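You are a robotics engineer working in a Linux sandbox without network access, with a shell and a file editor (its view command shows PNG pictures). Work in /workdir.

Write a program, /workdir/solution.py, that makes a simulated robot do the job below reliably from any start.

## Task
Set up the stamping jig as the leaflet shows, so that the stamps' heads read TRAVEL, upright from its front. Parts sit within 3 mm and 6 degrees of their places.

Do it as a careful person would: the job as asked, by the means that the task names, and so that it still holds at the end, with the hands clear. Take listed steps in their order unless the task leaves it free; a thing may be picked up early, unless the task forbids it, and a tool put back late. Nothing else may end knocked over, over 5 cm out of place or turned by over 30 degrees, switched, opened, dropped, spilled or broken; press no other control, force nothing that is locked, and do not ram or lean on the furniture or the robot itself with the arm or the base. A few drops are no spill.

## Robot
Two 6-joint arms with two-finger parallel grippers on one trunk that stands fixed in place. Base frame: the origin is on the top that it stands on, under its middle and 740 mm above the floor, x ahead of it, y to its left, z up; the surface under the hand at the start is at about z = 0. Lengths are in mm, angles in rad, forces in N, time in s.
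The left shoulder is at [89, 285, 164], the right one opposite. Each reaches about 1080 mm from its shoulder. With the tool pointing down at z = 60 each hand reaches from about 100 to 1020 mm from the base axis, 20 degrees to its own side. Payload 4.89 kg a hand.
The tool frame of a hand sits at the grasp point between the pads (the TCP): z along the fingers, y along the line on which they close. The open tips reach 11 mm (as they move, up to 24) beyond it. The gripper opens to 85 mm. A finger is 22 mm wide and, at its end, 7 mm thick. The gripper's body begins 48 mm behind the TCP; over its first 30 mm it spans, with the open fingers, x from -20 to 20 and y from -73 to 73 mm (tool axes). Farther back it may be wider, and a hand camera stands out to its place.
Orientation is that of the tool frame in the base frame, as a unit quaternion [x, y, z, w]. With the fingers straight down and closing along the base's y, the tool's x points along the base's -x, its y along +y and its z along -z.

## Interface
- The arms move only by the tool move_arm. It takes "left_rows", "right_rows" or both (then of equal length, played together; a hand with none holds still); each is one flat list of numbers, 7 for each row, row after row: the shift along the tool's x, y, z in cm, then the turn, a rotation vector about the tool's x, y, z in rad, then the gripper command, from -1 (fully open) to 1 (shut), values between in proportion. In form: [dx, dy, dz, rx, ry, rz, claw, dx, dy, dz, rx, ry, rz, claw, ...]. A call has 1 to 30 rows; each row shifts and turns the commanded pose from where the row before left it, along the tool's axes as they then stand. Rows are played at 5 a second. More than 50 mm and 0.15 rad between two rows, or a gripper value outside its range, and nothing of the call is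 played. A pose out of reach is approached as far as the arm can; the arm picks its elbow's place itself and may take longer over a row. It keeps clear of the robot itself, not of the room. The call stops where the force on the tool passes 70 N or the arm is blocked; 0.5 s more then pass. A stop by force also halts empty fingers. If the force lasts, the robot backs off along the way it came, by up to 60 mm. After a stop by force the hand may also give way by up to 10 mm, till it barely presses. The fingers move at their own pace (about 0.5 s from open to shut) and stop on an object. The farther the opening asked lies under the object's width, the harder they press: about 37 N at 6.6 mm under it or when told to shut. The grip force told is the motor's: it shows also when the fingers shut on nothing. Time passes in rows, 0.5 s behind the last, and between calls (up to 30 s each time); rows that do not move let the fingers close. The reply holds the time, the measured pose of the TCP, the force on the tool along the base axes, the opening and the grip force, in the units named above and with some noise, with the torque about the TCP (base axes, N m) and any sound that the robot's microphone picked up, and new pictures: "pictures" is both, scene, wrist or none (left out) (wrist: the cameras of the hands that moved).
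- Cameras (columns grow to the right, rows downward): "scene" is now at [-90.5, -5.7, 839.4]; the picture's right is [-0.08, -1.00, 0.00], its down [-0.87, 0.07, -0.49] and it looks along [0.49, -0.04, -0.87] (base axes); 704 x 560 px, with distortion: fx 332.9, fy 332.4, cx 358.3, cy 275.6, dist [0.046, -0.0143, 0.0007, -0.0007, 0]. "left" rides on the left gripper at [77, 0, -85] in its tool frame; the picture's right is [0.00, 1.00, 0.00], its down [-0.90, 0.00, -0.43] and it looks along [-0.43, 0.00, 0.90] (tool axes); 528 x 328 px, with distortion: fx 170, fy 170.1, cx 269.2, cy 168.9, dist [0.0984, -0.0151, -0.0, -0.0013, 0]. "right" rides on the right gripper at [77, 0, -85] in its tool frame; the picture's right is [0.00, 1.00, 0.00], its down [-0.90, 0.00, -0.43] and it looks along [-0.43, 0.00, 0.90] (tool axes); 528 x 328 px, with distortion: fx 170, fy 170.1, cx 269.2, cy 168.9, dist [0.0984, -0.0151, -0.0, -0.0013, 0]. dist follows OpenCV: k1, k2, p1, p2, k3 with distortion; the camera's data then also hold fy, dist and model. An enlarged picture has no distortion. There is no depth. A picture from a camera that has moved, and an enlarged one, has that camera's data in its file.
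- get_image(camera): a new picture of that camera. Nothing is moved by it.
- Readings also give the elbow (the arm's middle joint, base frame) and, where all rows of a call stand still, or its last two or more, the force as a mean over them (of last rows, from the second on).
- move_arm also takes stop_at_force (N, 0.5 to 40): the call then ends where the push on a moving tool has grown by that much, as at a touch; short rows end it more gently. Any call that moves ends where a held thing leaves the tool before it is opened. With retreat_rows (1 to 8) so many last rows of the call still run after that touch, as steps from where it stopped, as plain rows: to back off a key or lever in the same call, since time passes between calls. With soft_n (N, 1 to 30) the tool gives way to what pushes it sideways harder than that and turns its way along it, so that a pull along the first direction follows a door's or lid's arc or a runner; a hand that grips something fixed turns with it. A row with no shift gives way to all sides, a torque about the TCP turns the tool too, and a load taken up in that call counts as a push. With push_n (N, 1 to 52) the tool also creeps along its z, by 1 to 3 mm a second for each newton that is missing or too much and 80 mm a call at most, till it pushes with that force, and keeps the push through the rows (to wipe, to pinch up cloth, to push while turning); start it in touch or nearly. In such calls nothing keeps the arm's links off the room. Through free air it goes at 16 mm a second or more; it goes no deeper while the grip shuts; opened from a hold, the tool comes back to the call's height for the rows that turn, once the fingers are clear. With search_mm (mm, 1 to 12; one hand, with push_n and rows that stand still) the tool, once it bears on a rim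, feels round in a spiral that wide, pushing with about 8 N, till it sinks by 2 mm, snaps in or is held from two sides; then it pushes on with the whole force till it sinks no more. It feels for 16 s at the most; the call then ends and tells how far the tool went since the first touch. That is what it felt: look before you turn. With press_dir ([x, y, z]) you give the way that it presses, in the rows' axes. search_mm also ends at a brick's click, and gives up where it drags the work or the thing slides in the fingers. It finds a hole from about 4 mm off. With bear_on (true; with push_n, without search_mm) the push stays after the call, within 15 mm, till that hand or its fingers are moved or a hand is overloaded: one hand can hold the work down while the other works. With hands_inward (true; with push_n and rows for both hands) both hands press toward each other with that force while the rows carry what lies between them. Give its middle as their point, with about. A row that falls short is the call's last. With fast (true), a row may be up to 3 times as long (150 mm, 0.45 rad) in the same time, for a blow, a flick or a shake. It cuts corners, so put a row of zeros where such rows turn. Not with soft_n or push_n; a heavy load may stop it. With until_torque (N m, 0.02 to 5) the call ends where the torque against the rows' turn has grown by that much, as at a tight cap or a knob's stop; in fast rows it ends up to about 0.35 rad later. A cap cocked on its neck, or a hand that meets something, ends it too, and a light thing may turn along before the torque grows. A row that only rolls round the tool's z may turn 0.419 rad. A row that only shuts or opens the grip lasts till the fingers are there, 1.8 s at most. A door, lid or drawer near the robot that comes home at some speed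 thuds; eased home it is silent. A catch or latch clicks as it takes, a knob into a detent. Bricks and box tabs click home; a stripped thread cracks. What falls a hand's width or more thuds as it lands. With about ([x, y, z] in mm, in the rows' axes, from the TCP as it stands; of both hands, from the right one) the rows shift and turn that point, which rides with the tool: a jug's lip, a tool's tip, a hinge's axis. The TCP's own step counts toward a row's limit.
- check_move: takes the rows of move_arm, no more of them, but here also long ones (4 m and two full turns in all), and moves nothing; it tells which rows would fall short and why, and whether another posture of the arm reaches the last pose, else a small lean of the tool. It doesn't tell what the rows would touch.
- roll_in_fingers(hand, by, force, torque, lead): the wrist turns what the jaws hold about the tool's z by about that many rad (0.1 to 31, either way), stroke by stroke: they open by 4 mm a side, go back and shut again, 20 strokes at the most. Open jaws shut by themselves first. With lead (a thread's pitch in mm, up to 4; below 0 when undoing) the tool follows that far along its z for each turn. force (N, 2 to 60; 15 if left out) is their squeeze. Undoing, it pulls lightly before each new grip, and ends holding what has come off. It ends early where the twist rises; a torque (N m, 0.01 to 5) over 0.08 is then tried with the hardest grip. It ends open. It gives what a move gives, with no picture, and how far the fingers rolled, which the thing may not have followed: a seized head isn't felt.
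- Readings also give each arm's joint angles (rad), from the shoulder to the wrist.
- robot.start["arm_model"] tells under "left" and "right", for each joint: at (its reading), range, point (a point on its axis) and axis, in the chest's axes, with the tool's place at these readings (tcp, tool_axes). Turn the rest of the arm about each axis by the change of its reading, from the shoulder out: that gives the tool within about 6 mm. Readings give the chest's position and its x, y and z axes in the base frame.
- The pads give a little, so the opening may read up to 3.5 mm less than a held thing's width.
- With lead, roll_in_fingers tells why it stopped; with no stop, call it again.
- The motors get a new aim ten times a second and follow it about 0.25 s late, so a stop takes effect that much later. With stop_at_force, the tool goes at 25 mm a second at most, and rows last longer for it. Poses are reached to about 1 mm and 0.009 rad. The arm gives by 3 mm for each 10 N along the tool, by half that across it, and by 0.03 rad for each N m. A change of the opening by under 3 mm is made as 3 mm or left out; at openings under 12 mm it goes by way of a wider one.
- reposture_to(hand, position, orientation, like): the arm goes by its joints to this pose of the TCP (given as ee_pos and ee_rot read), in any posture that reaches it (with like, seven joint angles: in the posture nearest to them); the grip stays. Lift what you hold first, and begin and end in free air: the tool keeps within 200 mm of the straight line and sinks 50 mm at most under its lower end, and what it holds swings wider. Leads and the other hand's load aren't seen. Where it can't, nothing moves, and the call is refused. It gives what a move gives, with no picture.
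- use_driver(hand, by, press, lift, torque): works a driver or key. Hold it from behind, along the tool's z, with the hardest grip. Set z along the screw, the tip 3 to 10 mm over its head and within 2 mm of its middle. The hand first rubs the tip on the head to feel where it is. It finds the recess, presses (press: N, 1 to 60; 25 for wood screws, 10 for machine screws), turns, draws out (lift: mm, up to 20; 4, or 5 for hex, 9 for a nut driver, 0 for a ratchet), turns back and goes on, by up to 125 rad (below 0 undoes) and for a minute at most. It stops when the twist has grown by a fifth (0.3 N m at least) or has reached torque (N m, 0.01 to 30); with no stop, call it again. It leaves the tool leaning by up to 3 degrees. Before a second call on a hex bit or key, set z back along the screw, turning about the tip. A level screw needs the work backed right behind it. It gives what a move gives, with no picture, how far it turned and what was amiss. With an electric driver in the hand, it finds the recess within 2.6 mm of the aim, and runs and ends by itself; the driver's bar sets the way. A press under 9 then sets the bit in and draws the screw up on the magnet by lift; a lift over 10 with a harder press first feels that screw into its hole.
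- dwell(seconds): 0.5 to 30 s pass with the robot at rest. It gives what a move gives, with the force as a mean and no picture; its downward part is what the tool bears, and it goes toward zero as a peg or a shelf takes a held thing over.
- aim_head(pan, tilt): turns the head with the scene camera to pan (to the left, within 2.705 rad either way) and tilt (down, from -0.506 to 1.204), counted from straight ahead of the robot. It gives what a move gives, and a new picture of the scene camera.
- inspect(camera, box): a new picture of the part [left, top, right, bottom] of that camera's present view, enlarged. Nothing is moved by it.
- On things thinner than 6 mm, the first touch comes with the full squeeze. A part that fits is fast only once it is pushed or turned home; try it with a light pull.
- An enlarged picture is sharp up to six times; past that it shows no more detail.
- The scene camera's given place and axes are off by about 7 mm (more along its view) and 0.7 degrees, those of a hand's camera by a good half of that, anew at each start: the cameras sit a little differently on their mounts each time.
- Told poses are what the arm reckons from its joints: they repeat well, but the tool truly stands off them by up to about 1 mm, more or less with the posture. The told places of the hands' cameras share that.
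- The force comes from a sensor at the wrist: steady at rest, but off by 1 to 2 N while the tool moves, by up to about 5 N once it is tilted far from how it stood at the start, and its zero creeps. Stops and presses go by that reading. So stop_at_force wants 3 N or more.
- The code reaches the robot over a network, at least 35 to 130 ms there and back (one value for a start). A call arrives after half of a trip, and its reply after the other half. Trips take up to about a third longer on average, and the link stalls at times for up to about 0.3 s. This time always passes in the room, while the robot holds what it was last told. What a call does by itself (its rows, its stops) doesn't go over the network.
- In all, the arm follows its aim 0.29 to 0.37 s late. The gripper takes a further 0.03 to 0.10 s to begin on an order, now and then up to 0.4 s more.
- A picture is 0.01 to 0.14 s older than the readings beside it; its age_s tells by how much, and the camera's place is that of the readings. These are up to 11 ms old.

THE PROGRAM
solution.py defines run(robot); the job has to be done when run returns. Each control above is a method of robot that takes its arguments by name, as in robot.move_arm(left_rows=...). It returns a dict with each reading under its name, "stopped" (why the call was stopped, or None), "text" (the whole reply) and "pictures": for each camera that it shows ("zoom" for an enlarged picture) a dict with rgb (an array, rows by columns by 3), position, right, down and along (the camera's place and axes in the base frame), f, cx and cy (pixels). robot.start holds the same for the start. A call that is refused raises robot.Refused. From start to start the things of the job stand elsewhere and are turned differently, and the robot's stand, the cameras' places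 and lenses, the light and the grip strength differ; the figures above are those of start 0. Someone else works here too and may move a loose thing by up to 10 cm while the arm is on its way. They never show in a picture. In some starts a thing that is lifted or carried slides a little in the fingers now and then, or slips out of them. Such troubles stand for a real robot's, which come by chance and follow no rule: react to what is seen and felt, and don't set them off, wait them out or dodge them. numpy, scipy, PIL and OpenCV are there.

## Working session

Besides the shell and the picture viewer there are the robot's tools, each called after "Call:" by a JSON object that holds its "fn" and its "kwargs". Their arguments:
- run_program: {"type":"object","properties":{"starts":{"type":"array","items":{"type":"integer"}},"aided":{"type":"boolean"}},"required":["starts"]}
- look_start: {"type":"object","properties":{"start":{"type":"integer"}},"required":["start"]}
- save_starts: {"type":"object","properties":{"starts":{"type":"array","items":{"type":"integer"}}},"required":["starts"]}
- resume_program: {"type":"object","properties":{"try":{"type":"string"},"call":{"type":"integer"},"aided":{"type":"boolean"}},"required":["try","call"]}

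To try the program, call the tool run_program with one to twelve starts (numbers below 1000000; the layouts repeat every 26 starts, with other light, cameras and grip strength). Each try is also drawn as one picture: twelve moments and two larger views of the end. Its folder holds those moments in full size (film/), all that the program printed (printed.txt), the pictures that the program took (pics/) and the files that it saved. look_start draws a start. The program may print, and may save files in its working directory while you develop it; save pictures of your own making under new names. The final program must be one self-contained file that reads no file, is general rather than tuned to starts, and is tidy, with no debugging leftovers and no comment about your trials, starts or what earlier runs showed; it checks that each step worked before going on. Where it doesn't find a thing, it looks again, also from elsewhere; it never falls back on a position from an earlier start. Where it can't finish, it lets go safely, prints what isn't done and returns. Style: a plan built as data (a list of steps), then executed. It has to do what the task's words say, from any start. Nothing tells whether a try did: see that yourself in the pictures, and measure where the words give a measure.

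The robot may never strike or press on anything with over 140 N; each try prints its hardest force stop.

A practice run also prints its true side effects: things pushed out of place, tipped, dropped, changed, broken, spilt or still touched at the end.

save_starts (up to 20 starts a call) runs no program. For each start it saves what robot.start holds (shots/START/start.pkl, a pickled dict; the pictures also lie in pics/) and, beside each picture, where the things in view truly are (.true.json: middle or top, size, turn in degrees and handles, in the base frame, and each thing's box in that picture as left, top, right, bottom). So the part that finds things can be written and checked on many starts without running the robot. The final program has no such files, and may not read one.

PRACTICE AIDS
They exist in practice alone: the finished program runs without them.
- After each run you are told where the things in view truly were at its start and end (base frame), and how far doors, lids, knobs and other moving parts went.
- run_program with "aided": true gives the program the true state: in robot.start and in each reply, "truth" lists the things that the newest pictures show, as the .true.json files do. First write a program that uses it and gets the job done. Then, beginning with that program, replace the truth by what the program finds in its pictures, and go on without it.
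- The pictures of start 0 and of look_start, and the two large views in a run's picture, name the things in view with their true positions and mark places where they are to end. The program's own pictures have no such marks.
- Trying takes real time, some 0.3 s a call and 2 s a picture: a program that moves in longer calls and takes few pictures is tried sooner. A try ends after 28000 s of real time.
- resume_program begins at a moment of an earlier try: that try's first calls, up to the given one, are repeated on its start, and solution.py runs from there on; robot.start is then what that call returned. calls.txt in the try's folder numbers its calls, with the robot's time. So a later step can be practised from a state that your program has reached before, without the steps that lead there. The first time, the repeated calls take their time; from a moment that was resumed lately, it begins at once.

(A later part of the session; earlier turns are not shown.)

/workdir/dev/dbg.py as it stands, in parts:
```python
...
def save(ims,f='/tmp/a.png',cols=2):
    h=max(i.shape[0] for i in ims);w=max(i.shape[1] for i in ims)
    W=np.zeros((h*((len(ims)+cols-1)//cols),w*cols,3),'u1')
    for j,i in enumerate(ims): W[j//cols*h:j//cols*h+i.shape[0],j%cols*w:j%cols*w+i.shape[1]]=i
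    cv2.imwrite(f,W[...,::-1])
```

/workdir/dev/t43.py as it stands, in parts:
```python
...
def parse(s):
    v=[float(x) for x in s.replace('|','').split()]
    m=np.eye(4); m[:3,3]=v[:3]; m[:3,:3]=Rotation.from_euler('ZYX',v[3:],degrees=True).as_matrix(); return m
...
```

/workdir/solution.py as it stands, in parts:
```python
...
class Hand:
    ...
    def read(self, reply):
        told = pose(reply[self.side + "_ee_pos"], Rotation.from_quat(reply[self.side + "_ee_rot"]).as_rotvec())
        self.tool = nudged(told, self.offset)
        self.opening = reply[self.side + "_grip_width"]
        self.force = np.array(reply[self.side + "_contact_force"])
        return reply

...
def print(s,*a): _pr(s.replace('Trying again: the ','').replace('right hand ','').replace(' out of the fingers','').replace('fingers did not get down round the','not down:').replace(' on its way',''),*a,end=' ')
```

```bash
cd /workdir && cat build.sh && ./build.sh && wc solution.py && awk 'length>120' solution.py | head && python3 -c "import ast;ast.parse(open('solution.py').read())" && tail -n 120 solution.py
```

```text
#!/bin/bash
# build.sh [dev]: concatenates the parts; with dev also the recorder
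cd /workdir; cat dev/p[1-9]_*.py > dev/core.py; cp dev/core.py solution.py
[ "$1" = dev ] && cat dev/rec.py >> solution.py
python3 -c "import solution"
 1929 11626 94866 solution.py
    def press_tag_home(self):
        """Presses both ends of the tag down with the shut finger tips. Tells whether they rest on the anvil."""
        hand, home, heights = self.hand, TAG_TOP + tip_reach(0), []
        hand.set_opening(0)
        for x in (16 - PIN_X, PIN_X - 16):
            self.go(*sorted((self.jig @ flat(x, 0, home + 12, flip) @ DOWN for flip in (0, math.pi)), key=hand.swivel))
            hand.sink(18, 1.0, 10)
            heights.append(hand.tool[2, 3] - home)
        self.back_off()
        return np.abs(heights).max() < 2

    def looks_seated(self, part):
        """Whether a look from where the hand stands shows the part on its seat, a stamp with its letter upright."""
        seat = self.jig @ part.seat
        if part.letter:
            view = self.hand.look(box_corners(shifted(seat, z=STAMP_SIZE[2]), (12, 12, 0), 10))
            where = read_stamps(view, seat, 12, 12).get(part.letter) if view else None
            return where is not None and np.abs(gap(seat, where)[:2]).max() < 2.5 and abs(gap(seat, where)[5]) < 0.09
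        views, covers = self.close_views(seat, part.kind.size), [(self.jig, posts().solids), *self.held_cover()]
        fit = refine(views, part.kind.shape, seat, (10, 10, 0.5, 1e-4, 0.005, 0.1), covers)
        error = np.abs(difference(seat, fit.pose))
        return fit.score > 0.75 and error[:2].max() < 1.8 and error[2] < 3 and error[4:].max() < 0.02

    def attempt(self, part, after_mishap):
        """One go at a part: find it, take it, put it in its place and check that it sits there."""
        if self.held not in (None, part.kind):
            self.lay_aside()
        if self.held is None:
            found = self.find_upright(part)
            if np.abs(gap(self.jig @ part.seat, found.pose)[:3]).max() < 4 and self.is_seated(part):
                return
            self.take(part, found)
        if after_mishap and part.kind is GUIDE and not self.is_seated(self.fitted[-1]):
            raise Trouble(f"the {self.fitted.pop().name} has left its place")
        self.put(part)
        if not self.is_seated(part):
            raise Trouble(f"the {part.name} does not sit in its place")

    def install(self, wanted):
        """Puts a part in its place, trying again after each mishap. A part that has come off goes back first."""
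        patience, hemmed_in = PATIENCE, False
        while wanted not in self.fitted:
            part = PARTS[len(self.fitted)]
            try:
                if hemmed_in:
                    self.make_room(part)
                self.attempt(part, after_mishap=patience < PATIENCE)
                self.last_seen[part.name], self.astray = self.jig @ part.seat, None
                self.blocks, self.misses, hemmed_in = 0, 0, False
                self.fitted.append(part)
            except Trouble as trouble:
                patience -= trouble.weight
                if patience <= 0:
                    raise
                print(f"Trying again: {trouble}.")
                self.back_off()
                self.blocks += isinstance(trouble, Blocked)
                hemmed_in = isinstance(trouble, Blocked) and self.held is None and self.blocks % 2 == 0

    def back_off(self):
        """Rises clear, towards the middle of the bench if it can't straight up. Notes where the part fell if it did."""
        hand = self.hand
        for aside in (0, 20, 40, 60):
            hand.rest()
            if self.has_slipped():
                self.note_loose(self.part, hand.tool @ self.grip)
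                self.held = None
            if self.held is None and hand.claw > 0.99 and hand.opening > 3:
                hand.set_opening(hand.opening + 6)
            goal = shifted(hand.aim, *(aside * unit(MIDDLE - hand.aim[:2, 3])))
            with contextlib.suppress(Trouble):
                hand.move(at_height(goal, max(goal[2, 3], self.safe_height())), step=12)
                break
        if self.held is None:
            hand.set_opening(LOOK_OPENING)

    def check_word(self):
        """Reads the heads from above, from the jig's front."""
        self.find_jig_again()
        self.go(*(flat(*self.jig[:2, 3], 190, facing) @ flat(60, 0, 0) @ DOWN for facing in (0, 0.8, -0.8)))
        wrong = [part.name for part in self.fitted if part.letter and not self.is_seated(part)]
        if wrong:
            raise Trouble(f"not in place: {', '.join(wrong)}")

    def withdraw(self):
        self.go(downward(330, -300, HIGH, 0))

    def give_up(self):
        """Sets down what is held, on bare mat or else right below, and takes the hand clear."""
        with contextlib.suppress(Trouble, self.hand.robot.Refused):
            self.back_off()
            if self.held is not None:
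                self.lay_aside()
        with contextlib.suppress(Trouble, self.hand.robot.Refused):
            if self.held is not None:
                self.hand.sink(self.hand.tool[2, 3], 4, 5)
                self.let_go()
            self.withdraw()


def build_plan():
    """The steps as (what it achieves, the method of Job, its arguments), in the leaflet's order."""
    return [("make room for the working hand", Job.prepare, ()),
            ("find the jig and its front", Job.study_jig, ()),
            *((f"put the {part.name} in place", Job.install, (part,)) for part in PARTS),
            (f"check that the heads read {WORD}", Job.check_word, ()),
            ("take the hands clear", Job.withdraw, ())]


def run(robot):
    job, plan = Job(robot), build_plan()
    for index, (_, action, arguments) in enumerate(plan):
        try:
            action(job, *arguments)
        except (Trouble, robot.Refused) as trouble:
            job.give_up()
            print(f"Stopped: {trouble}.")
            print("Not done: " + "; ".join(name for name, _, _ in plan[index:]) + ".")
            return
    print(f"The jig is set up and reads {WORD}.")
```

```bash
cd /workdir && md5sum solution.py && cp solution.py final_A.py
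```

```text
30ed5ae7ddc1fb08b1991e9fd3a9966b  solution.py
```

Call:
{"fn": "run_program", "kwargs": {"starts": [76,77,78,79,80,81,82,83,84,85,86,87]}}

```text
start 76: the program ran to its end; ended at 547 s after 448 calls; force stops 0; side effects: none; picture: runs/056_start76/film.png
truly, at the start (base frame, mm): stamping jig middle [251.0, 145.0, 31.0], turned 61.0 degrees; long brass tag middle [237.0, -119.0, 20.0], turned -93.0 degrees; stamp guide middle [327.0, -78.0, 20.0], turned -86.0 degrees; letter e stamp middle [230.0, 407.0, 39.0], turned -90.0 degrees; letter a stamp middle [230.0, 331.0, 39.0], turned 0.0 degrees; letter l stamp middle [290.0, 407.0, 39.0], turned -90.0 degrees; letter r stamp middle [290.0, 369.0, 39.0], turned -180.0 degrees; letter v stamp middle [290.0, 331.0, 39.0], turned -90.0 degrees; letter t stamp middle [290.0, 293.0, 39.0], turned -90.0 degrees; stamping jig leaflet middle [507.0, 158.0, 133.0], turned -85.0 degrees; duster middle [218.0, 649.0, 23.0], its own corners [[254.0, 673.0, 1.0], [197.0, 732.0, 1.0], [240.0, 738.0, 28.0], [169.0, 569.0, 1.0]], 18% lying open; jig parts board middle [275.0, -121.0, 10.0], turned -93.0 degrees; letter f stamp middle [230.0, 293.0, 39.0], turned -90.0 degrees
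truly, at the end (base frame, mm): stamping jig middle [251.0, 145.0, 31.0], turned 61.0 degrees; long brass tag middle [251.0, 145.0, 26.0], turned -120.0 degrees; stamp guide middle [251.0, 144.0, 44.0], turned -119.0 degrees; letter e stamp middle [264.0, 166.0, 62.0], turned 60.0 degrees; letter a stamp middle [247.0, 137.0, 62.0], turned 60.0 degrees; letter l stamp middle [272.0, 181.0, 62.0], turned 61.0 degrees; letter r stamp middle [239.0, 122.0, 62.0], turned 61.0 degrees; letter v stamp middle [256.0, 152.0, 62.0], turned 61.0 degrees; letter t stamp middle [231.0, 107.0, 62.0], turned 60.0 degrees; jig parts board middle [276.0, -120.0, 10.0], turned -93.0 degrees; stamping block middle [550.0, -370.0, 15.0], turned -82.0 degrees; rawhide mallet middle [457.0, -552.0, 19.0], turned -78.0 degrees
Trying again: the part slipped out of the fingers.
Trying again: the part slipped out of the fingers.
The jig is set up and reads TRAVEL.

start 77: the program ran to its end; ended at 480 s after 388 calls; force stops 0; side effects: none; picture: runs/056_start77/film.png
truly, at the start (base frame, mm): stamping jig middle [242.0, -13.0, 31.0], turned 10.0 degrees; long brass tag middle [238.0, -251.0, 20.0], turned -87.0 degrees; stamp guide middle [329.0, -210.0, 20.0], turned 64.0 degrees; letter e stamp middle [230.0, 257.0, 39.0], turned -90.0 degrees; letter a stamp middle [230.0, 181.0, 39.0], turned 0.0 degrees; letter l stamp middle [290.0, 257.0, 39.0], turned -90.0 degrees; letter r stamp middle [290.0, 219.0, 39.0], turned -180.0 degrees; letter v stamp middle [290.0, 181.0, 39.0], turned -90.0 degrees; letter t stamp middle [290.0, 143.0, 39.0], turned -90.0 degrees; stamping jig leaflet middle [509.0, -23.0, 133.0], turned -91.0 degrees; copper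 wire spool middle [575.0, 575.0, 24.0], turned 90.0 degrees; brass wire spool middle [560.0, 660.0, 24.0], turned 90.0 degrees; jig parts board middle [276.0, -249.0, 10.0], turned -87.0 degrees; letter k stamp middle [230.0, 219.0, 39.0], turned -90.0 degrees; stamp rack middle [260.0, 200.0, 14.0], turned -90.0 degrees; stamping block middle [550.0, -520.0, 15.0], turned -82.0 degrees
truly, at the end (base frame, mm): stamping jig middle [242.0, -13.0, 31.0], turned 10.0 degrees; long brass tag middle [242.0, -13.0, 26.0], turned 10.0 degrees; stamp guide middle [243.0, -13.0, 44.0], turned 10.0 degrees; letter e stamp middle [268.0, -9.0, 62.0], turned 10.0 degrees; letter a stamp middle [234.0, -15.0, 62.0], turned 10.0 degrees; letter l stamp middle [285.0, -6.0, 62.0], turned 9.0 degrees; letter r stamp middle [217.0, -17.0, 62.0], turned 10.0 degrees; letter v stamp middle [251.0, -12.0, 62.0], turned 10.0 degrees; letter t stamp middle [201.0, -21.0, 62.0], turned 9.0 degrees; jig parts board middle [276.0, -249.0, 10.0], turned -87.0 degrees; stamping jig leaflet middle [509.0, -23.0, 133.0], turned -91.0 degrees; stamping block middle [550.0, -520.0, 15.0], turned -82.0 degrees
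The jig is set up and reads TRAVEL.

start 78: the program ran to its end; ended at 499 s after 402 calls; force stops 0; side effects: none; picture: runs/056_start78/film.png
truly, at the start (base frame, mm): stamping jig middle [241.0, -8.0, 31.0], turned 140.0 degrees; long brass tag middle [225.0, -240.0, 20.0], turned -101.0 degrees; stamp guide middle [297.0, -254.0, 20.0], turned -101.0 degrees; letter e stamp middle [230.0, 257.0, 39.0], turned -90.0 degrees; letter a stamp middle [230.0, 181.0, 39.0], turned 0.0 degrees; letter l stamp middle [290.0, 257.0, 39.0], turned -90.0 degrees; letter r stamp middle [290.0, 219.0, 39.0], turned -180.0 degrees; letter v stamp middle [290.0, 181.0, 39.0], turned -90.0 degrees; letter t stamp middle [290.0, 143.0, 39.0], turned -90.0 degrees; stamping jig leaflet middle [484.0, -27.0, 133.0], turned -91.0 degrees; letter k stamp middle [230.0, 219.0, 39.0], turned -90.0 degrees; stamp rack middle [260.0, 200.0, 14.0], turned -90.0 degrees; letter f stamp middle [230.0, 143.0, 39.0], turned -90.0 degrees; copper wire spool middle [575.0, 575.0, 24.0], turned 90.0 degrees; duster middle [218.0, 499.0, 23.0], its own corners [[254.0, 523.0, 1.0], [197.0, 582.0, 1.0], [240.0, 588.0, 28.0], [169.0, 419.0, 1.0]], 18% lying open; jig parts board middle [262.0, -247.0, 10.0], turned -101.0 degrees
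truly, at the end (base frame, mm): stamping jig middle [241.0, -8.0, 31.0], turned 140.0 degrees; long brass tag middle [241.0, -7.0, 26.0], turned -40.0 degrees; stamp guide middle [241.0, -7.0, 44.0], turned -40.0 degrees; letter e stamp middle [221.0, 10.0, 62.0], turned 140.0 degrees; letter a stamp middle [248.0, -13.0, 62.0], turned 140.0 degrees; letter l stamp middle [209.0, 20.0, 62.0], turned 140.0 degrees; letter r stamp middle [260.0, -24.0, 62.0], turned 140.0 degrees; letter v stamp middle [234.0, -2.0, 62.0], turned 140.0 degrees; letter t stamp middle [274.0, -35.0, 62.0], turned 140.0 degrees; jig parts board middle [262.0, -247.0, 10.0], turned -101.0 degrees; stamping jig leaflet middle [484.0, -27.0, 133.0], turned -91.0 degrees; stamping block middle [550.0, -520.0, 15.0], turned -82.0 degrees
The jig is set up and reads TRAVEL.

start 79: the program ran to its end; ended at 472 s after 420 calls; force stops 0; side effects: none; picture: runs/056_start79/film.png
truly, at the start (base frame, mm): stamping jig middle [375.0, 110.0, 31.0], turned -35.0 degrees; long brass tag middle [325.0, -175.0, 20.0], turned -89.0 degrees; stamp guide middle [419.0, -241.0, 20.0], turned -108.0 degrees; letter e stamp middle [330.0, 357.0, 39.0], turned -90.0 degrees; letter a stamp middle [330.0, 281.0, 39.0], turned 0.0 degrees; letter l stamp middle [390.0, 357.0, 39.0], turned -90.0 degrees; letter r stamp middle [390.0, 319.0, 39.0], turned -180.0 degrees; letter v stamp middle [390.0, 281.0, 39.0], turned -90.0 degrees; letter t stamp middle [390.0, 243.0, 39.0], turned -90.0 degrees; stamping jig leaflet middle [591.0, 121.0, 133.0], turned -89.0 degrees; letter k stamp middle [330.0, 319.0, 39.0], turned -90.0 degrees; stamp rack middle [360.0, 300.0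, 14.0], turned -90.0 degrees; letter f stamp middle [330.0, 243.0, 39.0], turned -90.0 degrees; jig parts board middle [363.0, -174.0, 10.0], turned -89.0 degrees; duster middle [318.0, 599.0, 23.0], its own corners [[354.0, 623.0, 1.0], [297.0, 682.0, 1.0], [340.0, 688.0, 28.0], [269.0, 519.0, 1.0]], 18% lying open
truly, at the end (base frame, mm): stamping jig middle [375.0, 110.0, 31.0], turned -35.0 degrees; long brass tag middle [375.0, 110.0, 26.0], turned -35.0 degrees; stamp guide middle [375.0, 109.0, 44.0], turned -35.0 degrees; letter e stamp middle [396.0, 94.0, 62.0], turned -35.0 degrees; letter a stamp middle [368.0, 114.0, 62.0], turned -35.0 degrees; letter l stamp middle [410.0, 85.0, 62.0], turned -35.0 degrees; letter r stamp middle [355.0, 124.0, 62.0], turned -35.0 degrees; letter v stamp middle [382.0, 104.0, 62.0], turned -35.0 degrees; letter t stamp middle [340.0, 133.0, 62.0], turned -35.0 degrees; jig parts board middle [363.0, -174.0, 10.0], turned -89.0 degrees; stamping block middle [650.0, -420.0, 15.0], turned -82.0 degrees
Trying again: the part slipped out of the fingers.
The jig is set up and reads TRAVEL.

start 80: the program ran to its end; ended at 439 s after 393 calls; force stops 0; side effects: none; picture: runs/056_start80/film.png
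truly, at the start (base frame, mm): stamping jig middle [260.0, 30.0, 31.0], turned -90.0 degrees; long brass tag middle [223.0, -211.0, 20.0], turned -98.0 degrees; stamp guide middle [297.0, -222.0, 20.0], turned -98.0 degrees; letter e stamp middle [230.0, 307.0, 39.0], turned -90.0 degrees; letter a stamp middle [230.0, 231.0, 39.0], turned 0.0 degrees; letter l stamp middle [290.0, 307.0, 39.0], turned -90.0 degrees; letter r stamp middle [290.0, 269.0, 39.0], turned -180.0 degrees; letter v stamp middle [290.0, 231.0, 39.0], turned -90.0 degrees; letter t stamp middle [290.0, 193.0, 39.0], turned -90.0 degrees; stamping jig leaflet middle [481.0, 80.0, 133.0], turned -89.0 degrees; copper wire spool middle [575.0, 625.0, 24.0], turned 90.0 degrees; brass wire spool middle [560.0, 710.0, 24.0], turned 90.0 degrees; jig parts board middle [261.0, -217.0, 10.0], turned -98.0 degrees
truly, at the end (base frame, mm): stamping jig middle [260.0, 30.0, 31.0], turned -90.0 degrees; stamp guide middle [259.0, 30.0, 44.0], turned -90.0 degrees; letter e stamp middle [259.0, 4.0, 62.0], turned -90.0 degrees; letter a stamp middle [259.0, 39.0, 62.0], turned -90.0 degrees; letter l stamp middle [259.0, -12.0, 62.0], turned -90.0 degrees; letter r stamp middle [259.0, 56.0, 62.0], turned -90.0 degrees; letter v stamp middle [260.0, 22.0, 62.0], turned -90.0 degrees; letter t stamp middle [260.0, 73.0, 62.0], turned -90.0 degrees; jig parts board middle [261.0, -217.0, 10.0], turned -98.0 degrees; stamping block middle [550.0, -470.0, 15.0], turned -82.0 degrees
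The jig is set up and reads TRAVEL.

start 81: the program ran to its end; ended at 488 s after 414 calls; force stops 0; side effects: none; picture: runs/056_start81/film.png
truly, at the start (base frame, mm): stamping jig middle [310.0, -20.0, 31.0], turned -90.0 degrees; stamp guide middle [362.0, -240.0, 20.0], turned 124.0 degrees; letter e stamp middle [280.0, 257.0, 39.0], turned -90.0 degrees; letter a stamp middle [280.0, 181.0, 39.0], turned 0.0 degrees; letter l stamp middle [340.0, 257.0, 39.0], turned -90.0 degrees; letter r stamp middle [340.0, 219.0, 39.0], turned -180.0 degrees; letter v stamp middle [340.0, 181.0, 39.0], turned -90.0 degrees; letter t stamp middle [340.0, 143.0, 39.0], turned -90.0 degrees; stamping jig leaflet middle [570.0, -19.0, 133.0], turned -89.0 degrees; copper wire spool middle [625.0, 575.0, 24.0], turned 90.0 degrees; letter k stamp middle [280.0, 219.0, 39.0], turned -90.0 degrees; duster middle [268.0, 499.0, 23.0], its own corners [[304.0, 523.0, 1.0], [247.0, 582.0, 1.0], [290.0, 588.0, 28.0], [219.0, 419.0, 1.0]], 18% lying open; stamp rack middle [310.0, 200.0, 14.0], turned -90.0 degrees; brass wire spool middle [610.0, 660.0, 24.0], turned 90.0 degrees; letter f stamp middle [280.0, 143.0, 39.0], turned -90.0 degrees; jig parts board middle [311.0, -269.0, 10.0], turned -88.0 degrees
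truly, at the end (base frame, mm): stamping jig middle [310.0, -20.0, 31.0], turned -90.0 degrees; stamp guide middle [310.0, -19.0, 44.0], turned 90.0 degrees; letter e stamp middle [310.0, -45.0, 62.0], turned -90.0 degrees; letter a stamp middle [310.0, -11.0, 62.0], turned -90.0 degrees; letter l stamp middle [310.0, -62.0, 62.0], turned -91.0 degrees; letter r stamp middle [311.0, 6.0, 62.0], turned -90.0 degrees; letter v stamp middle [310.0, -28.0, 62.0], turned -90.0 degrees; letter t stamp middle [310.0, 23.0, 62.0], turned -90.0 degrees; jig parts board middle [311.0, -269.0, 10.0], turned -88.0 degrees; stamping jig leaflet middle [570.0, -19.0, 133.0], turned -89.0 degrees
The jig is set up and reads TRAVEL.

start 82: the program ran to its end; ended at 487 s after 423 calls; force stops 0; side effects: none; picture: runs/056_start82/film.png
truly, at the start (base frame, mm): stamping jig middle [260.0, 80.0, 31.0], turned -90.0 degrees; long brass tag middle [228.0, -164.0, 20.0], turned -82.0 degrees; stamp guide middle [349.0, -148.0, 17.0], turned 106.0 degrees; letter a stamp middle [230.0, 281.0, 39.0], turned 0.0 degrees; letter l stamp middle [290.0, 357.0, 39.0], turned -90.0 degrees; letter r stamp middle [290.0, 319.0, 39.0], turned -180.0 degrees; letter v stamp middle [290.0, 281.0, 39.0], turned -90.0 degrees; letter t stamp middle [290.0, 243.0, 39.0], turned -90.0 degrees; stamping jig leaflet middle [516.0, 119.0, 133.0], turned -94.0 degrees; copper wire spool middle [575.0, 675.0, 24.0], turned 90.0 degrees; brass wire spool middle [560.0, 760.0, 24.0], turned 90.0 degrees; jig parts board middle [266.0, -158.0, 10.0], turned -82.0 degrees; duster middle [218.0, 599.0, 23.0], its own corners [[254.0, 623.0, 1.0], [197.0, 682.0, 1.0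], [240.0, 688.0, 28.0], [169.0, 519.0, 1.0]], 18% lying open; letter f stamp middle [230.0, 243.0, 39.0], turned -90.0 degrees
truly, at the end (base frame, mm): stamping jig middle [260.0, 80.0, 31.0], turned -90.0 degrees; stamp guide middle [260.0, 80.0, 44.0], turned 90.0 degrees; letter e stamp middle [259.0, 54.0, 62.0], turned -90.0 degrees; letter a stamp middle [260.0, 88.0, 62.0], turned -90.0 degrees; letter l stamp middle [259.0, 37.0, 62.0], turned -90.0 degrees; letter r stamp middle [260.0, 105.0, 62.0], turned -90.0 degrees; letter v stamp middle [260.0, 71.0, 62.0], turned -90.0 degrees; letter t stamp middle [260.0, 122.0, 62.0], turned -90.0 degrees; jig parts board middle [266.0, -158.0, 10.0], turned -82.0 degrees; stamping block middle [550.0, -420.0, 15.0], turned -82.0 degrees; rawhide mallet middle [457.0, -602.0, 19.0], turned -78.0 degrees
Trying again: the part slipped out of the fingers.
The jig is set up and reads TRAVEL.

start 83: the program ran to its end; ended at 480 s after 410 calls; force stops 0; side effects: none; picture: runs/056_start83/film.png
truly, at the start (base frame, mm): stamping jig middle [260.0, 30.0, 31.0], turned -90.0 degrees; long brass tag middle [220.0, -208.0, 20.0], turned -94.0 degrees; stamp guide middle [332.0, -288.0, 19.0], turned -61.0 degrees; letter e stamp middle [230.0, 310.0, 39.0], turned -91.0 degrees; letter a stamp middle [228.0, 234.0, 39.0], turned -1.0 degrees; letter l stamp middle [290.0, 308.0, 39.0], turned -91.0 degrees; letter r stamp middle [289.0, 270.0, 39.0], turned 179.0 degrees; letter v stamp middle [288.0, 232.0, 39.0], turned -91.0 degrees; letter t stamp middle [287.0, 194.0, 39.0], turned -91.0 degrees; stamping jig leaflet middle [469.0, 63.0, 133.0], turned -96.0 degrees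; copper wire spool middle [575.0, 625.0, 24.0], turned 90.0 degrees; letter k stamp middle [229.0, 272.0, 39.0], turned -91.0 degrees; stamp rack middle [259.0, 252.0, 14.0], turned -91.0 degrees; letter f stamp middle [227.0, 196.0, 39.0], turned -91.0 degrees; jig parts board middle [258.0, -211.0, 10.0], turned -94.0 degrees; brass wire spool middle [560.0, 710.0, 24.0], turned 90.0 degrees
truly, at the end (base frame, mm): stamping jig middle [260.0, 30.0, 31.0], turned -90.0 degrees; stamp guide middle [260.0, 30.0, 44.0], turned -90.0 degrees; letter e stamp middle [260.0, 4.0, 62.0], turned -90.0 degrees; letter a stamp middle [260.0, 38.0, 62.0], turned -90.0 degrees; letter l stamp middle [261.0, -13.0, 62.0], turned -90.0 degrees; letter r stamp middle [260.0, 55.0, 62.0], turned -90.0 degrees; letter v stamp middle [260.0, 22.0, 62.0], turned -90.0 degrees; letter t stamp middle [260.0, 72.0, 62.0], turned -90.0 degrees; jig parts board middle [258.0, -211.0, 10.0], turned -94.0 degrees; stamping block middle [550.0, -470.0, 15.0], turned -82.0 degrees; stamping jig leaflet middle [469.0, 63.0, 133.0], turned -96.0 degrees
Trying again: the part slipped out of the fingers.
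The jig is set up and reads TRAVEL.

start 84: the program ran to its end; ended at 575 s after 486 calls; force stops 0; side effects: none; picture: runs/056_start84/film.png
truly, at the start (base frame, mm): stamping jig middle [310.0, 80.0, 31.0], turned -90.0 degrees; long brass tag middle [280.0, -142.0, 20.0], turned -89.0 degrees; stamp guide middle [343.0, -225.0, 20.0], turned 75.0 degrees; letter e stamp middle [280.0, 357.0, 39.0], turned -90.0 degrees; letter a stamp middle [280.0, 281.0, 39.0], turned 0.0 degrees; letter l stamp middle [340.0, 357.0, 39.0], turned -90.0 degrees; letter r stamp middle [340.0, 319.0, 39.0], turned -180.0 degrees; letter v stamp middle [340.0, 281.0, 39.0], turned -90.0 degrees; letter t stamp middle [340.0, 243.0, 39.0], turned -90.0 degrees; stamping jig leaflet middle [565.0, 99.0, 133.0], turned -91.0 degrees; jig parts board middle [318.0, -142.0, 10.0], turned -89.0 degrees; letter k stamp middle [280.0, 319.0, 39.0], turned -90.0 degrees; stamp rack middle [310.0, 300.0, 14.0], turned -90.0 degrees; letter f stamp middle [280.0, 243.0, 39.0], turned -90.0 degrees; duster middle [268.0, 599.0, 23.0], its own corners [[304.0, 623.0, 1.0], [247.0, 682.0, 1.0], [290.0, 688.0, 28.0], [219.0, 519.0, 1.0]], 18% lying open; copper wire spool middle [625.0, 675.0, 24.0], turned 90.0 degrees
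truly, at the end (base frame, mm): stamping jig middle [310.0, 80.0, 31.0], turned -90.0 degrees; stamp guide middle [309.0, 80.0, 44.0], turned 90.0 degrees; letter e stamp middle [309.0, 54.0, 62.0], turned -91.0 degrees; letter a stamp middle [310.0, 88.0, 62.0], turned -90.0 degrees; letter l stamp middle [309.0, 37.0, 62.0], turned -90.0 degrees; letter r stamp middle [310.0, 105.0, 62.0], turned -90.0 degrees; letter v stamp middle [310.0, 71.0, 62.0], turned -91.0 degrees; letter t stamp middle [310.0, 122.0, 62.0], turned -90.0 degrees; jig parts board middle [321.0, -143.0, 10.0], turned -91.0 degrees; stamping block middle [600.0, -420.0, 15.0], turned -82.0 degrees
Trying again: the part slipped out of the fingers.
Trying again: the fingers did not get down round the brass tag.
The jig is set up and reads TRAVEL.

start 85: the program ran to its end; ended at 466 s after 401 calls; force stops 0; side effects: none; picture: runs/056_start85/film.png
truly, at the start (base frame, mm): stamping jig middle [310.0, 130.0, 31.0], turned -90.0 degrees; long brass tag middle [273.0, -116.0, 20.0], turned -90.0 degrees; stamp guide middle [347.0, -116.0, 20.0], turned -90.0 degrees; letter e stamp middle [280.0, 407.0, 39.0], turned -90.0 degrees; letter a stamp middle [280.0, 331.0, 39.0], turned 0.0 degrees; letter l stamp middle [340.0, 407.0, 39.0], turned -90.0 degrees; letter r stamp middle [340.0, 369.0, 39.0], turned -180.0 degrees; letter v stamp middle [340.0, 331.0, 39.0], turned -90.0 degrees; letter t stamp middle [340.0, 293.0, 39.0], turned -90.0 degrees; stamping jig leaflet middle [527.0, 84.0, 133.0], turned -96.0 degrees; duster middle [268.0, 649.0, 23.0], its own corners [[304.0, 673.0, 1.0], [247.0, 732.0, 1.0], [290.0, 738.0, 28.0], [219.0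, 569.0, 1.0]], 18% lying open; jig parts board middle [311.0, -116.0, 10.0], turned -90.0 degrees; letter f stamp middle [280.0, 293.0, 39.0], turned -90.0 degrees; stamp rack middle [310.0, 350.0, 14.0], turned -90.0 degrees; letter k stamp middle [280.0, 369.0, 39.0], turned -90.0 degrees; brass wire spool middle [610.0, 810.0, 24.0], turned 90.0 degrees
truly, at the end (base frame, mm): stamping jig middle [310.0, 130.0, 31.0], turned -90.0 degrees; stamp guide middle [309.0, 130.0, 44.0], turned -90.0 degrees; letter e stamp middle [309.0, 105.0, 62.0], turned -90.0 degrees; letter a stamp middle [309.0, 139.0, 62.0], turned -90.0 degrees; letter l stamp middle [309.0, 88.0, 62.0], turned -90.0 degrees; letter r stamp middle [310.0, 156.0, 62.0], turned -90.0 degrees; letter v stamp middle [309.0, 122.0, 62.0], turned -90.0 degrees; letter t stamp middle [310.0, 173.0, 62.0], turned -90.0 degrees; jig parts board middle [311.0, -116.0, 10.0], turned -90.0 degrees; stamping block middle [600.0, -370.0, 15.0], turned -82.0 degrees; rawhide mallet middle [507.0, -552.0, 19.0], turned -78.0 degrees
The jig is set up and reads TRAVEL.

start 86: the program ran to its end; ended at 496 s after 405 calls; force stops 0; side effects: none; picture: runs/056_start86/film.png
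truly, at the start (base frame, mm): stamping jig middle [300.0, -5.0, 31.0], turned 47.0 degrees; long brass tag middle [275.0, -270.0, 20.0], turned -89.0 degrees; stamp guide middle [372.0, -245.0, 20.0], turned 105.0 degrees; letter e stamp middle [280.0, 257.0, 39.0], turned -90.0 degrees; letter a stamp middle [280.0, 181.0, 39.0], turned 0.0 degrees; letter l stamp middle [340.0, 257.0, 39.0], turned -90.0 degrees; letter r stamp middle [340.0, 219.0, 39.0], turned -180.0 degrees; letter v stamp middle [340.0, 181.0, 39.0], turned -90.0 degrees; letter t stamp middle [340.0, 143.0, 39.0], turned -90.0 degrees; stamping jig leaflet middle [554.0, -39.0, 133.0], turned -90.0 degrees; copper wire spool middle [625.0, 575.0, 24.0], turned 90.0 degrees; brass wire spool middle [610.0, 660.0, 24.0], turned 90.0 degrees; jig parts board middle [313.0, -269.0, 10.0], turned -89.0 degrees; letter k stamp middle [280.0, 219.0, 39.0], turned -90.0 degrees; stamp rack middle [310.0, 200.0, 14.0], turned -90.0 degrees; duster middle [268.0, 499.0, 23.0], its own corners [[304.0, 523.0, 1.0], [247.0, 582.0, 1.0], [290.0, 588.0, 28.0], [219.0, 419.0, 1.0]], 18% lying open
truly, at the end (base frame, mm): stamping jig middle [300.0, -5.0, 31.0], turned 47.0 degrees; long brass tag middle [300.0, -4.0, 26.0], turned -133.0 degrees; stamp guide middle [300.0, -4.0, 44.0], turned -133.0 degrees; letter e stamp middle [317.0, 14.0, 62.0], turned 47.0 degrees; letter a stamp middle [294.0, -11.0, 62.0], turned 47.0 degrees; letter l stamp middle [329.0, 27.0, 62.0], turned 47.0 degrees; letter r stamp middle [282.0, -23.0, 62.0], turned 47.0 degrees; letter v stamp middle [305.0, 2.0, 62.0], turned 47.0 degrees; letter t stamp middle [270.0, -36.0, 62.0], turned 47.0 degrees; jig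 parts board middle [313.0, -269.0, 10.0], turned -89.0 degrees; stamping jig leaflet middle [554.0, -39.0, 133.0], turned -90.0 degrees
The jig is set up and reads TRAVEL.

start 87: the program ran to its end; ended at 477 s after 390 calls; force stops 0; side effects: none; picture: runs/056_start87/film.png
truly, at the start (base frame, mm): stamping jig middle [310.0, -70.0, 31.0], turned -90.0 degrees; long brass tag middle [278.0, -308.0, 20.0], turned -95.0 degrees; stamp guide middle [390.0, -305.0, 19.0], turned -83.0 degrees; letter e stamp middle [292.0, 213.0, 39.0], turned -94.0 degrees; letter a stamp middle [288.0, 137.0, 39.0], turned -4.0 degrees; letter l stamp middle [352.0, 209.0, 39.0], turned -94.0 degrees; letter r stamp middle [350.0, 171.0, 39.0], turned 176.0 degrees; letter v stamp middle [347.0, 133.0, 39.0], turned -94.0 degrees; letter t stamp middle [345.0, 95.0, 39.0], turned -94.0 degrees; stamping jig leaflet middle [538.0, -24.0, 133.0], turned -87.0 degrees; letter k stamp middle [290.0, 175.0, 39.0], turned -94.0 degrees; stamp rack middle [319.0, 154.0, 14.0], turned -94.0 degrees; jig parts board middle [316.0, -311.0, 10.0], turned -95.0 degrees; letter f stamp middle [285.0, 99.0, 39.0], turned -94.0 degrees; stamping block middle [600.0, -570.0, 15.0], turned -82.0 degrees; copper wire spool middle [625.0, 525.0, 24.0], turned 90.0 degrees
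truly, at the end (base frame, mm): stamping jig middle [310.0, -70.0, 31.0], turned -90.0 degrees; stamp guide middle [310.0, -70.0, 44.0], turned -90.0 degrees; letter e stamp middle [310.0, -95.0, 62.0], turned -90.0 degrees; letter a stamp middle [310.0, -61.0, 62.0], turned -90.0 degrees; letter l stamp middle [310.0, -113.0, 62.0], turned -90.0 degrees; letter r stamp middle [310.0, -45.0, 62.0], turned -90.0 degrees; letter v stamp middle [310.0, -78.0, 62.0], turned -90.0 degrees; letter t stamp middle [310.0, -28.0, 62.0], turned -90.0 degrees; jig parts board middle [315.0, -311.0, 10.0], turned -95.0 degrees; stamping jig leaflet middle [538.0, -24.0, 133.0], turned -87.0 degrees
Trying again: the part slipped out of the fingers.
The jig is set up and reads TRAVEL.
```

View /workdir/runs/056_start76/film.png

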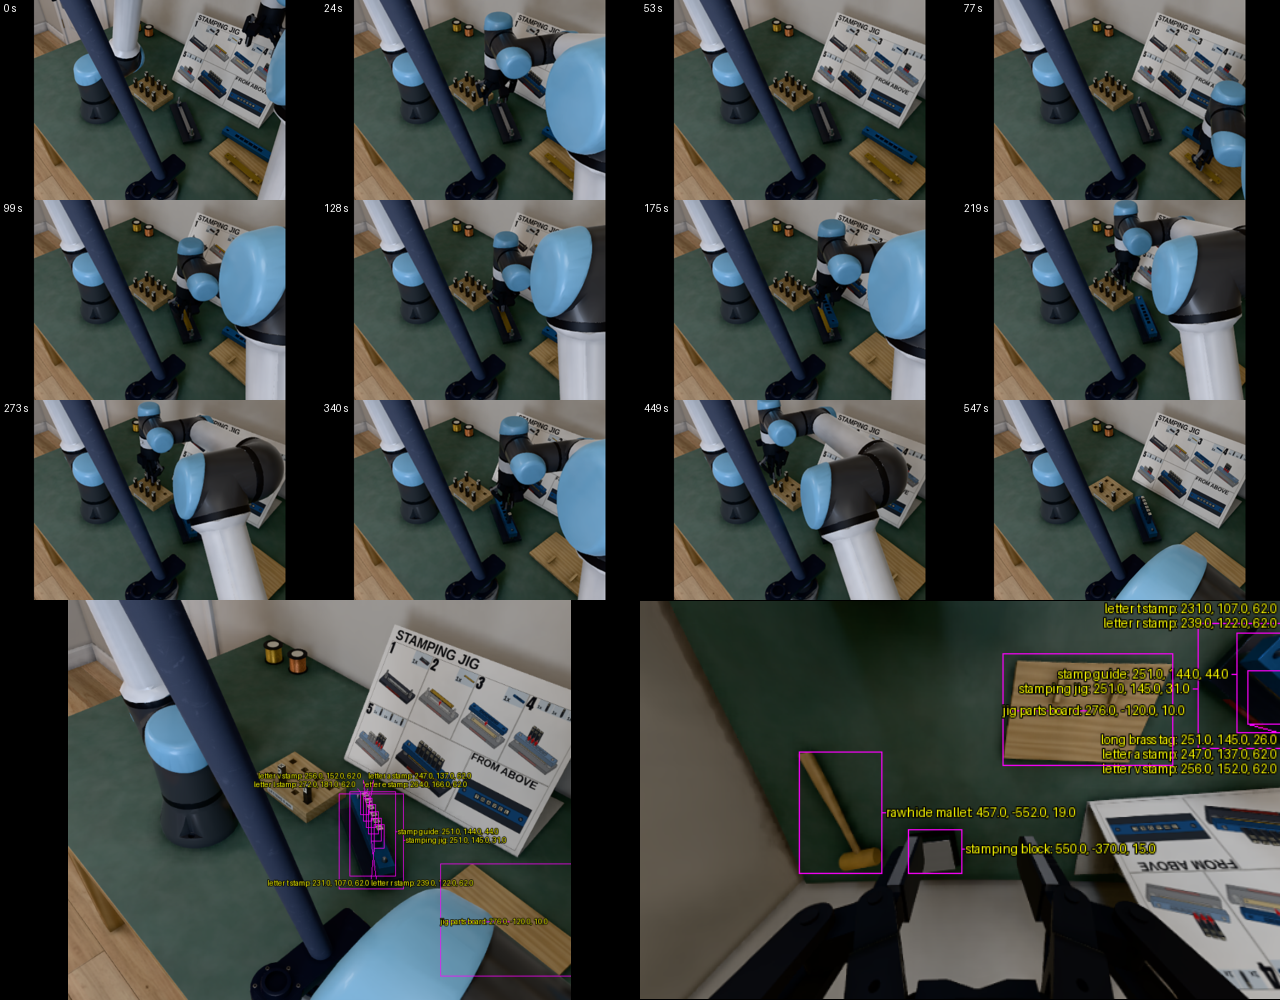

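View /workdir/runs/056_start84/film.png

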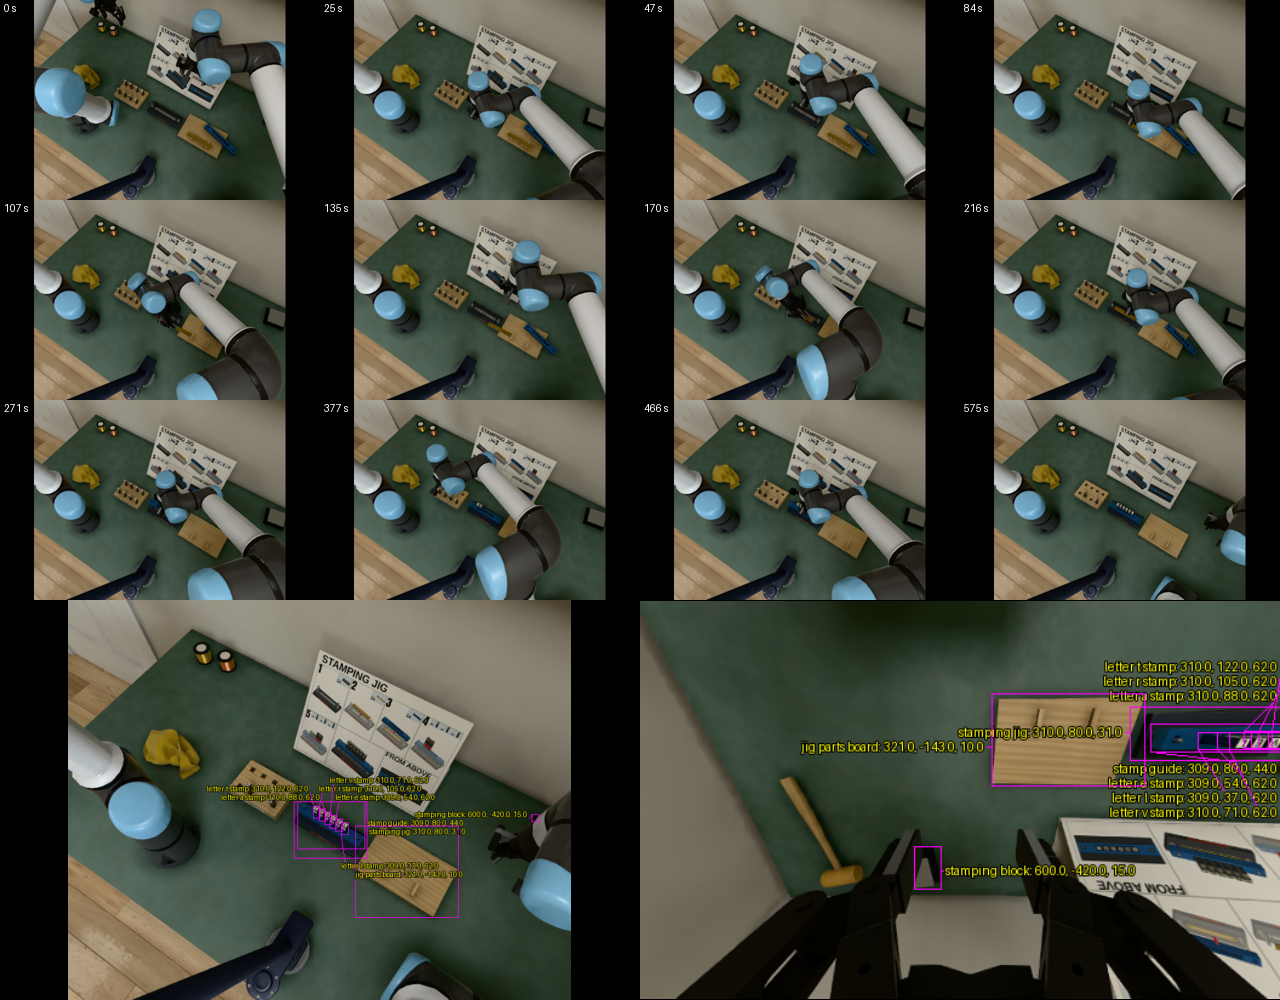

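```bash
cd /workdir && ls runs/056_start76 runs/056_start76/film && python3 -c "
from PIL import Image
import glob
for f in sorted(glob.glob('runs/056_start76/film/*')): print(f, Image.open(f).size)
print(Image.open('runs/056_start76/film.png').size)"
```

```text
runs/056_start76:
calls.txt
film
film.png
pics
printed.txt
solution.py

runs/056_start76/film:
00_0s.png
01_24s.png
02_53s.png
03_77s.png
04_99s.png
05_128s.png
06_175s.png
07_219s.png
08_273s.png
09_340s.png
10_449s.png
11_547s.png
runs/056_start76/film/00_0s.png (640, 400)
runs/056_start76/film/01_24s.png (640, 400)
runs/056_start76/film/02_53s.png (640, 400)
runs/056_start76/film/03_77s.png (640, 400)
runs/056_start76/film/04_99s.png (640, 400)
runs/056_start76/film/05_128s.png (640, 400)
runs/056_start76/film/06_175s.png (640, 400)
runs/056_start76/film/07_219s.png (640, 400)
runs/056_start76/film/08_273s.png (640, 400)
runs/056_start76/film/09_340s.png (640, 400)
runs/056_start76/film/10_449s.png (640, 400)
runs/056_start76/film/11_547s.png (640, 400)
(1280, 1000)
```

```bash
cd /workdir && cat > dev/ends.py <<'EOF'
import sys, glob
from PIL import Image, ImageDraw
pre=sys.argv[1]; ids=sys.argv[2:]
W,H=640,400
cols=2
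rows=(len(ids)+cols-1)//cols
M=Image.new('RGB',(cols*W,rows*H))
for i,s in enumerate(ids):
    f=sorted(glob.glob(f'/workdir/runs/{pre}_start{s}/film/*'))[-1]
    im=Image.open(f).convert('RGB')
    ImageDraw.Draw(im).text((5,5),s,fill='yellow')
    M.paste(im,((i%cols)*W,(i//cols)*H))
M.save('/tmp/ends_%s.png'%ids[0])
EOF
python3 dev/ends.py 056 76 79 82 83 84 87; python3 dev/ends.py 056 77 78 80 81 85 86
```

```text
(no output)
```

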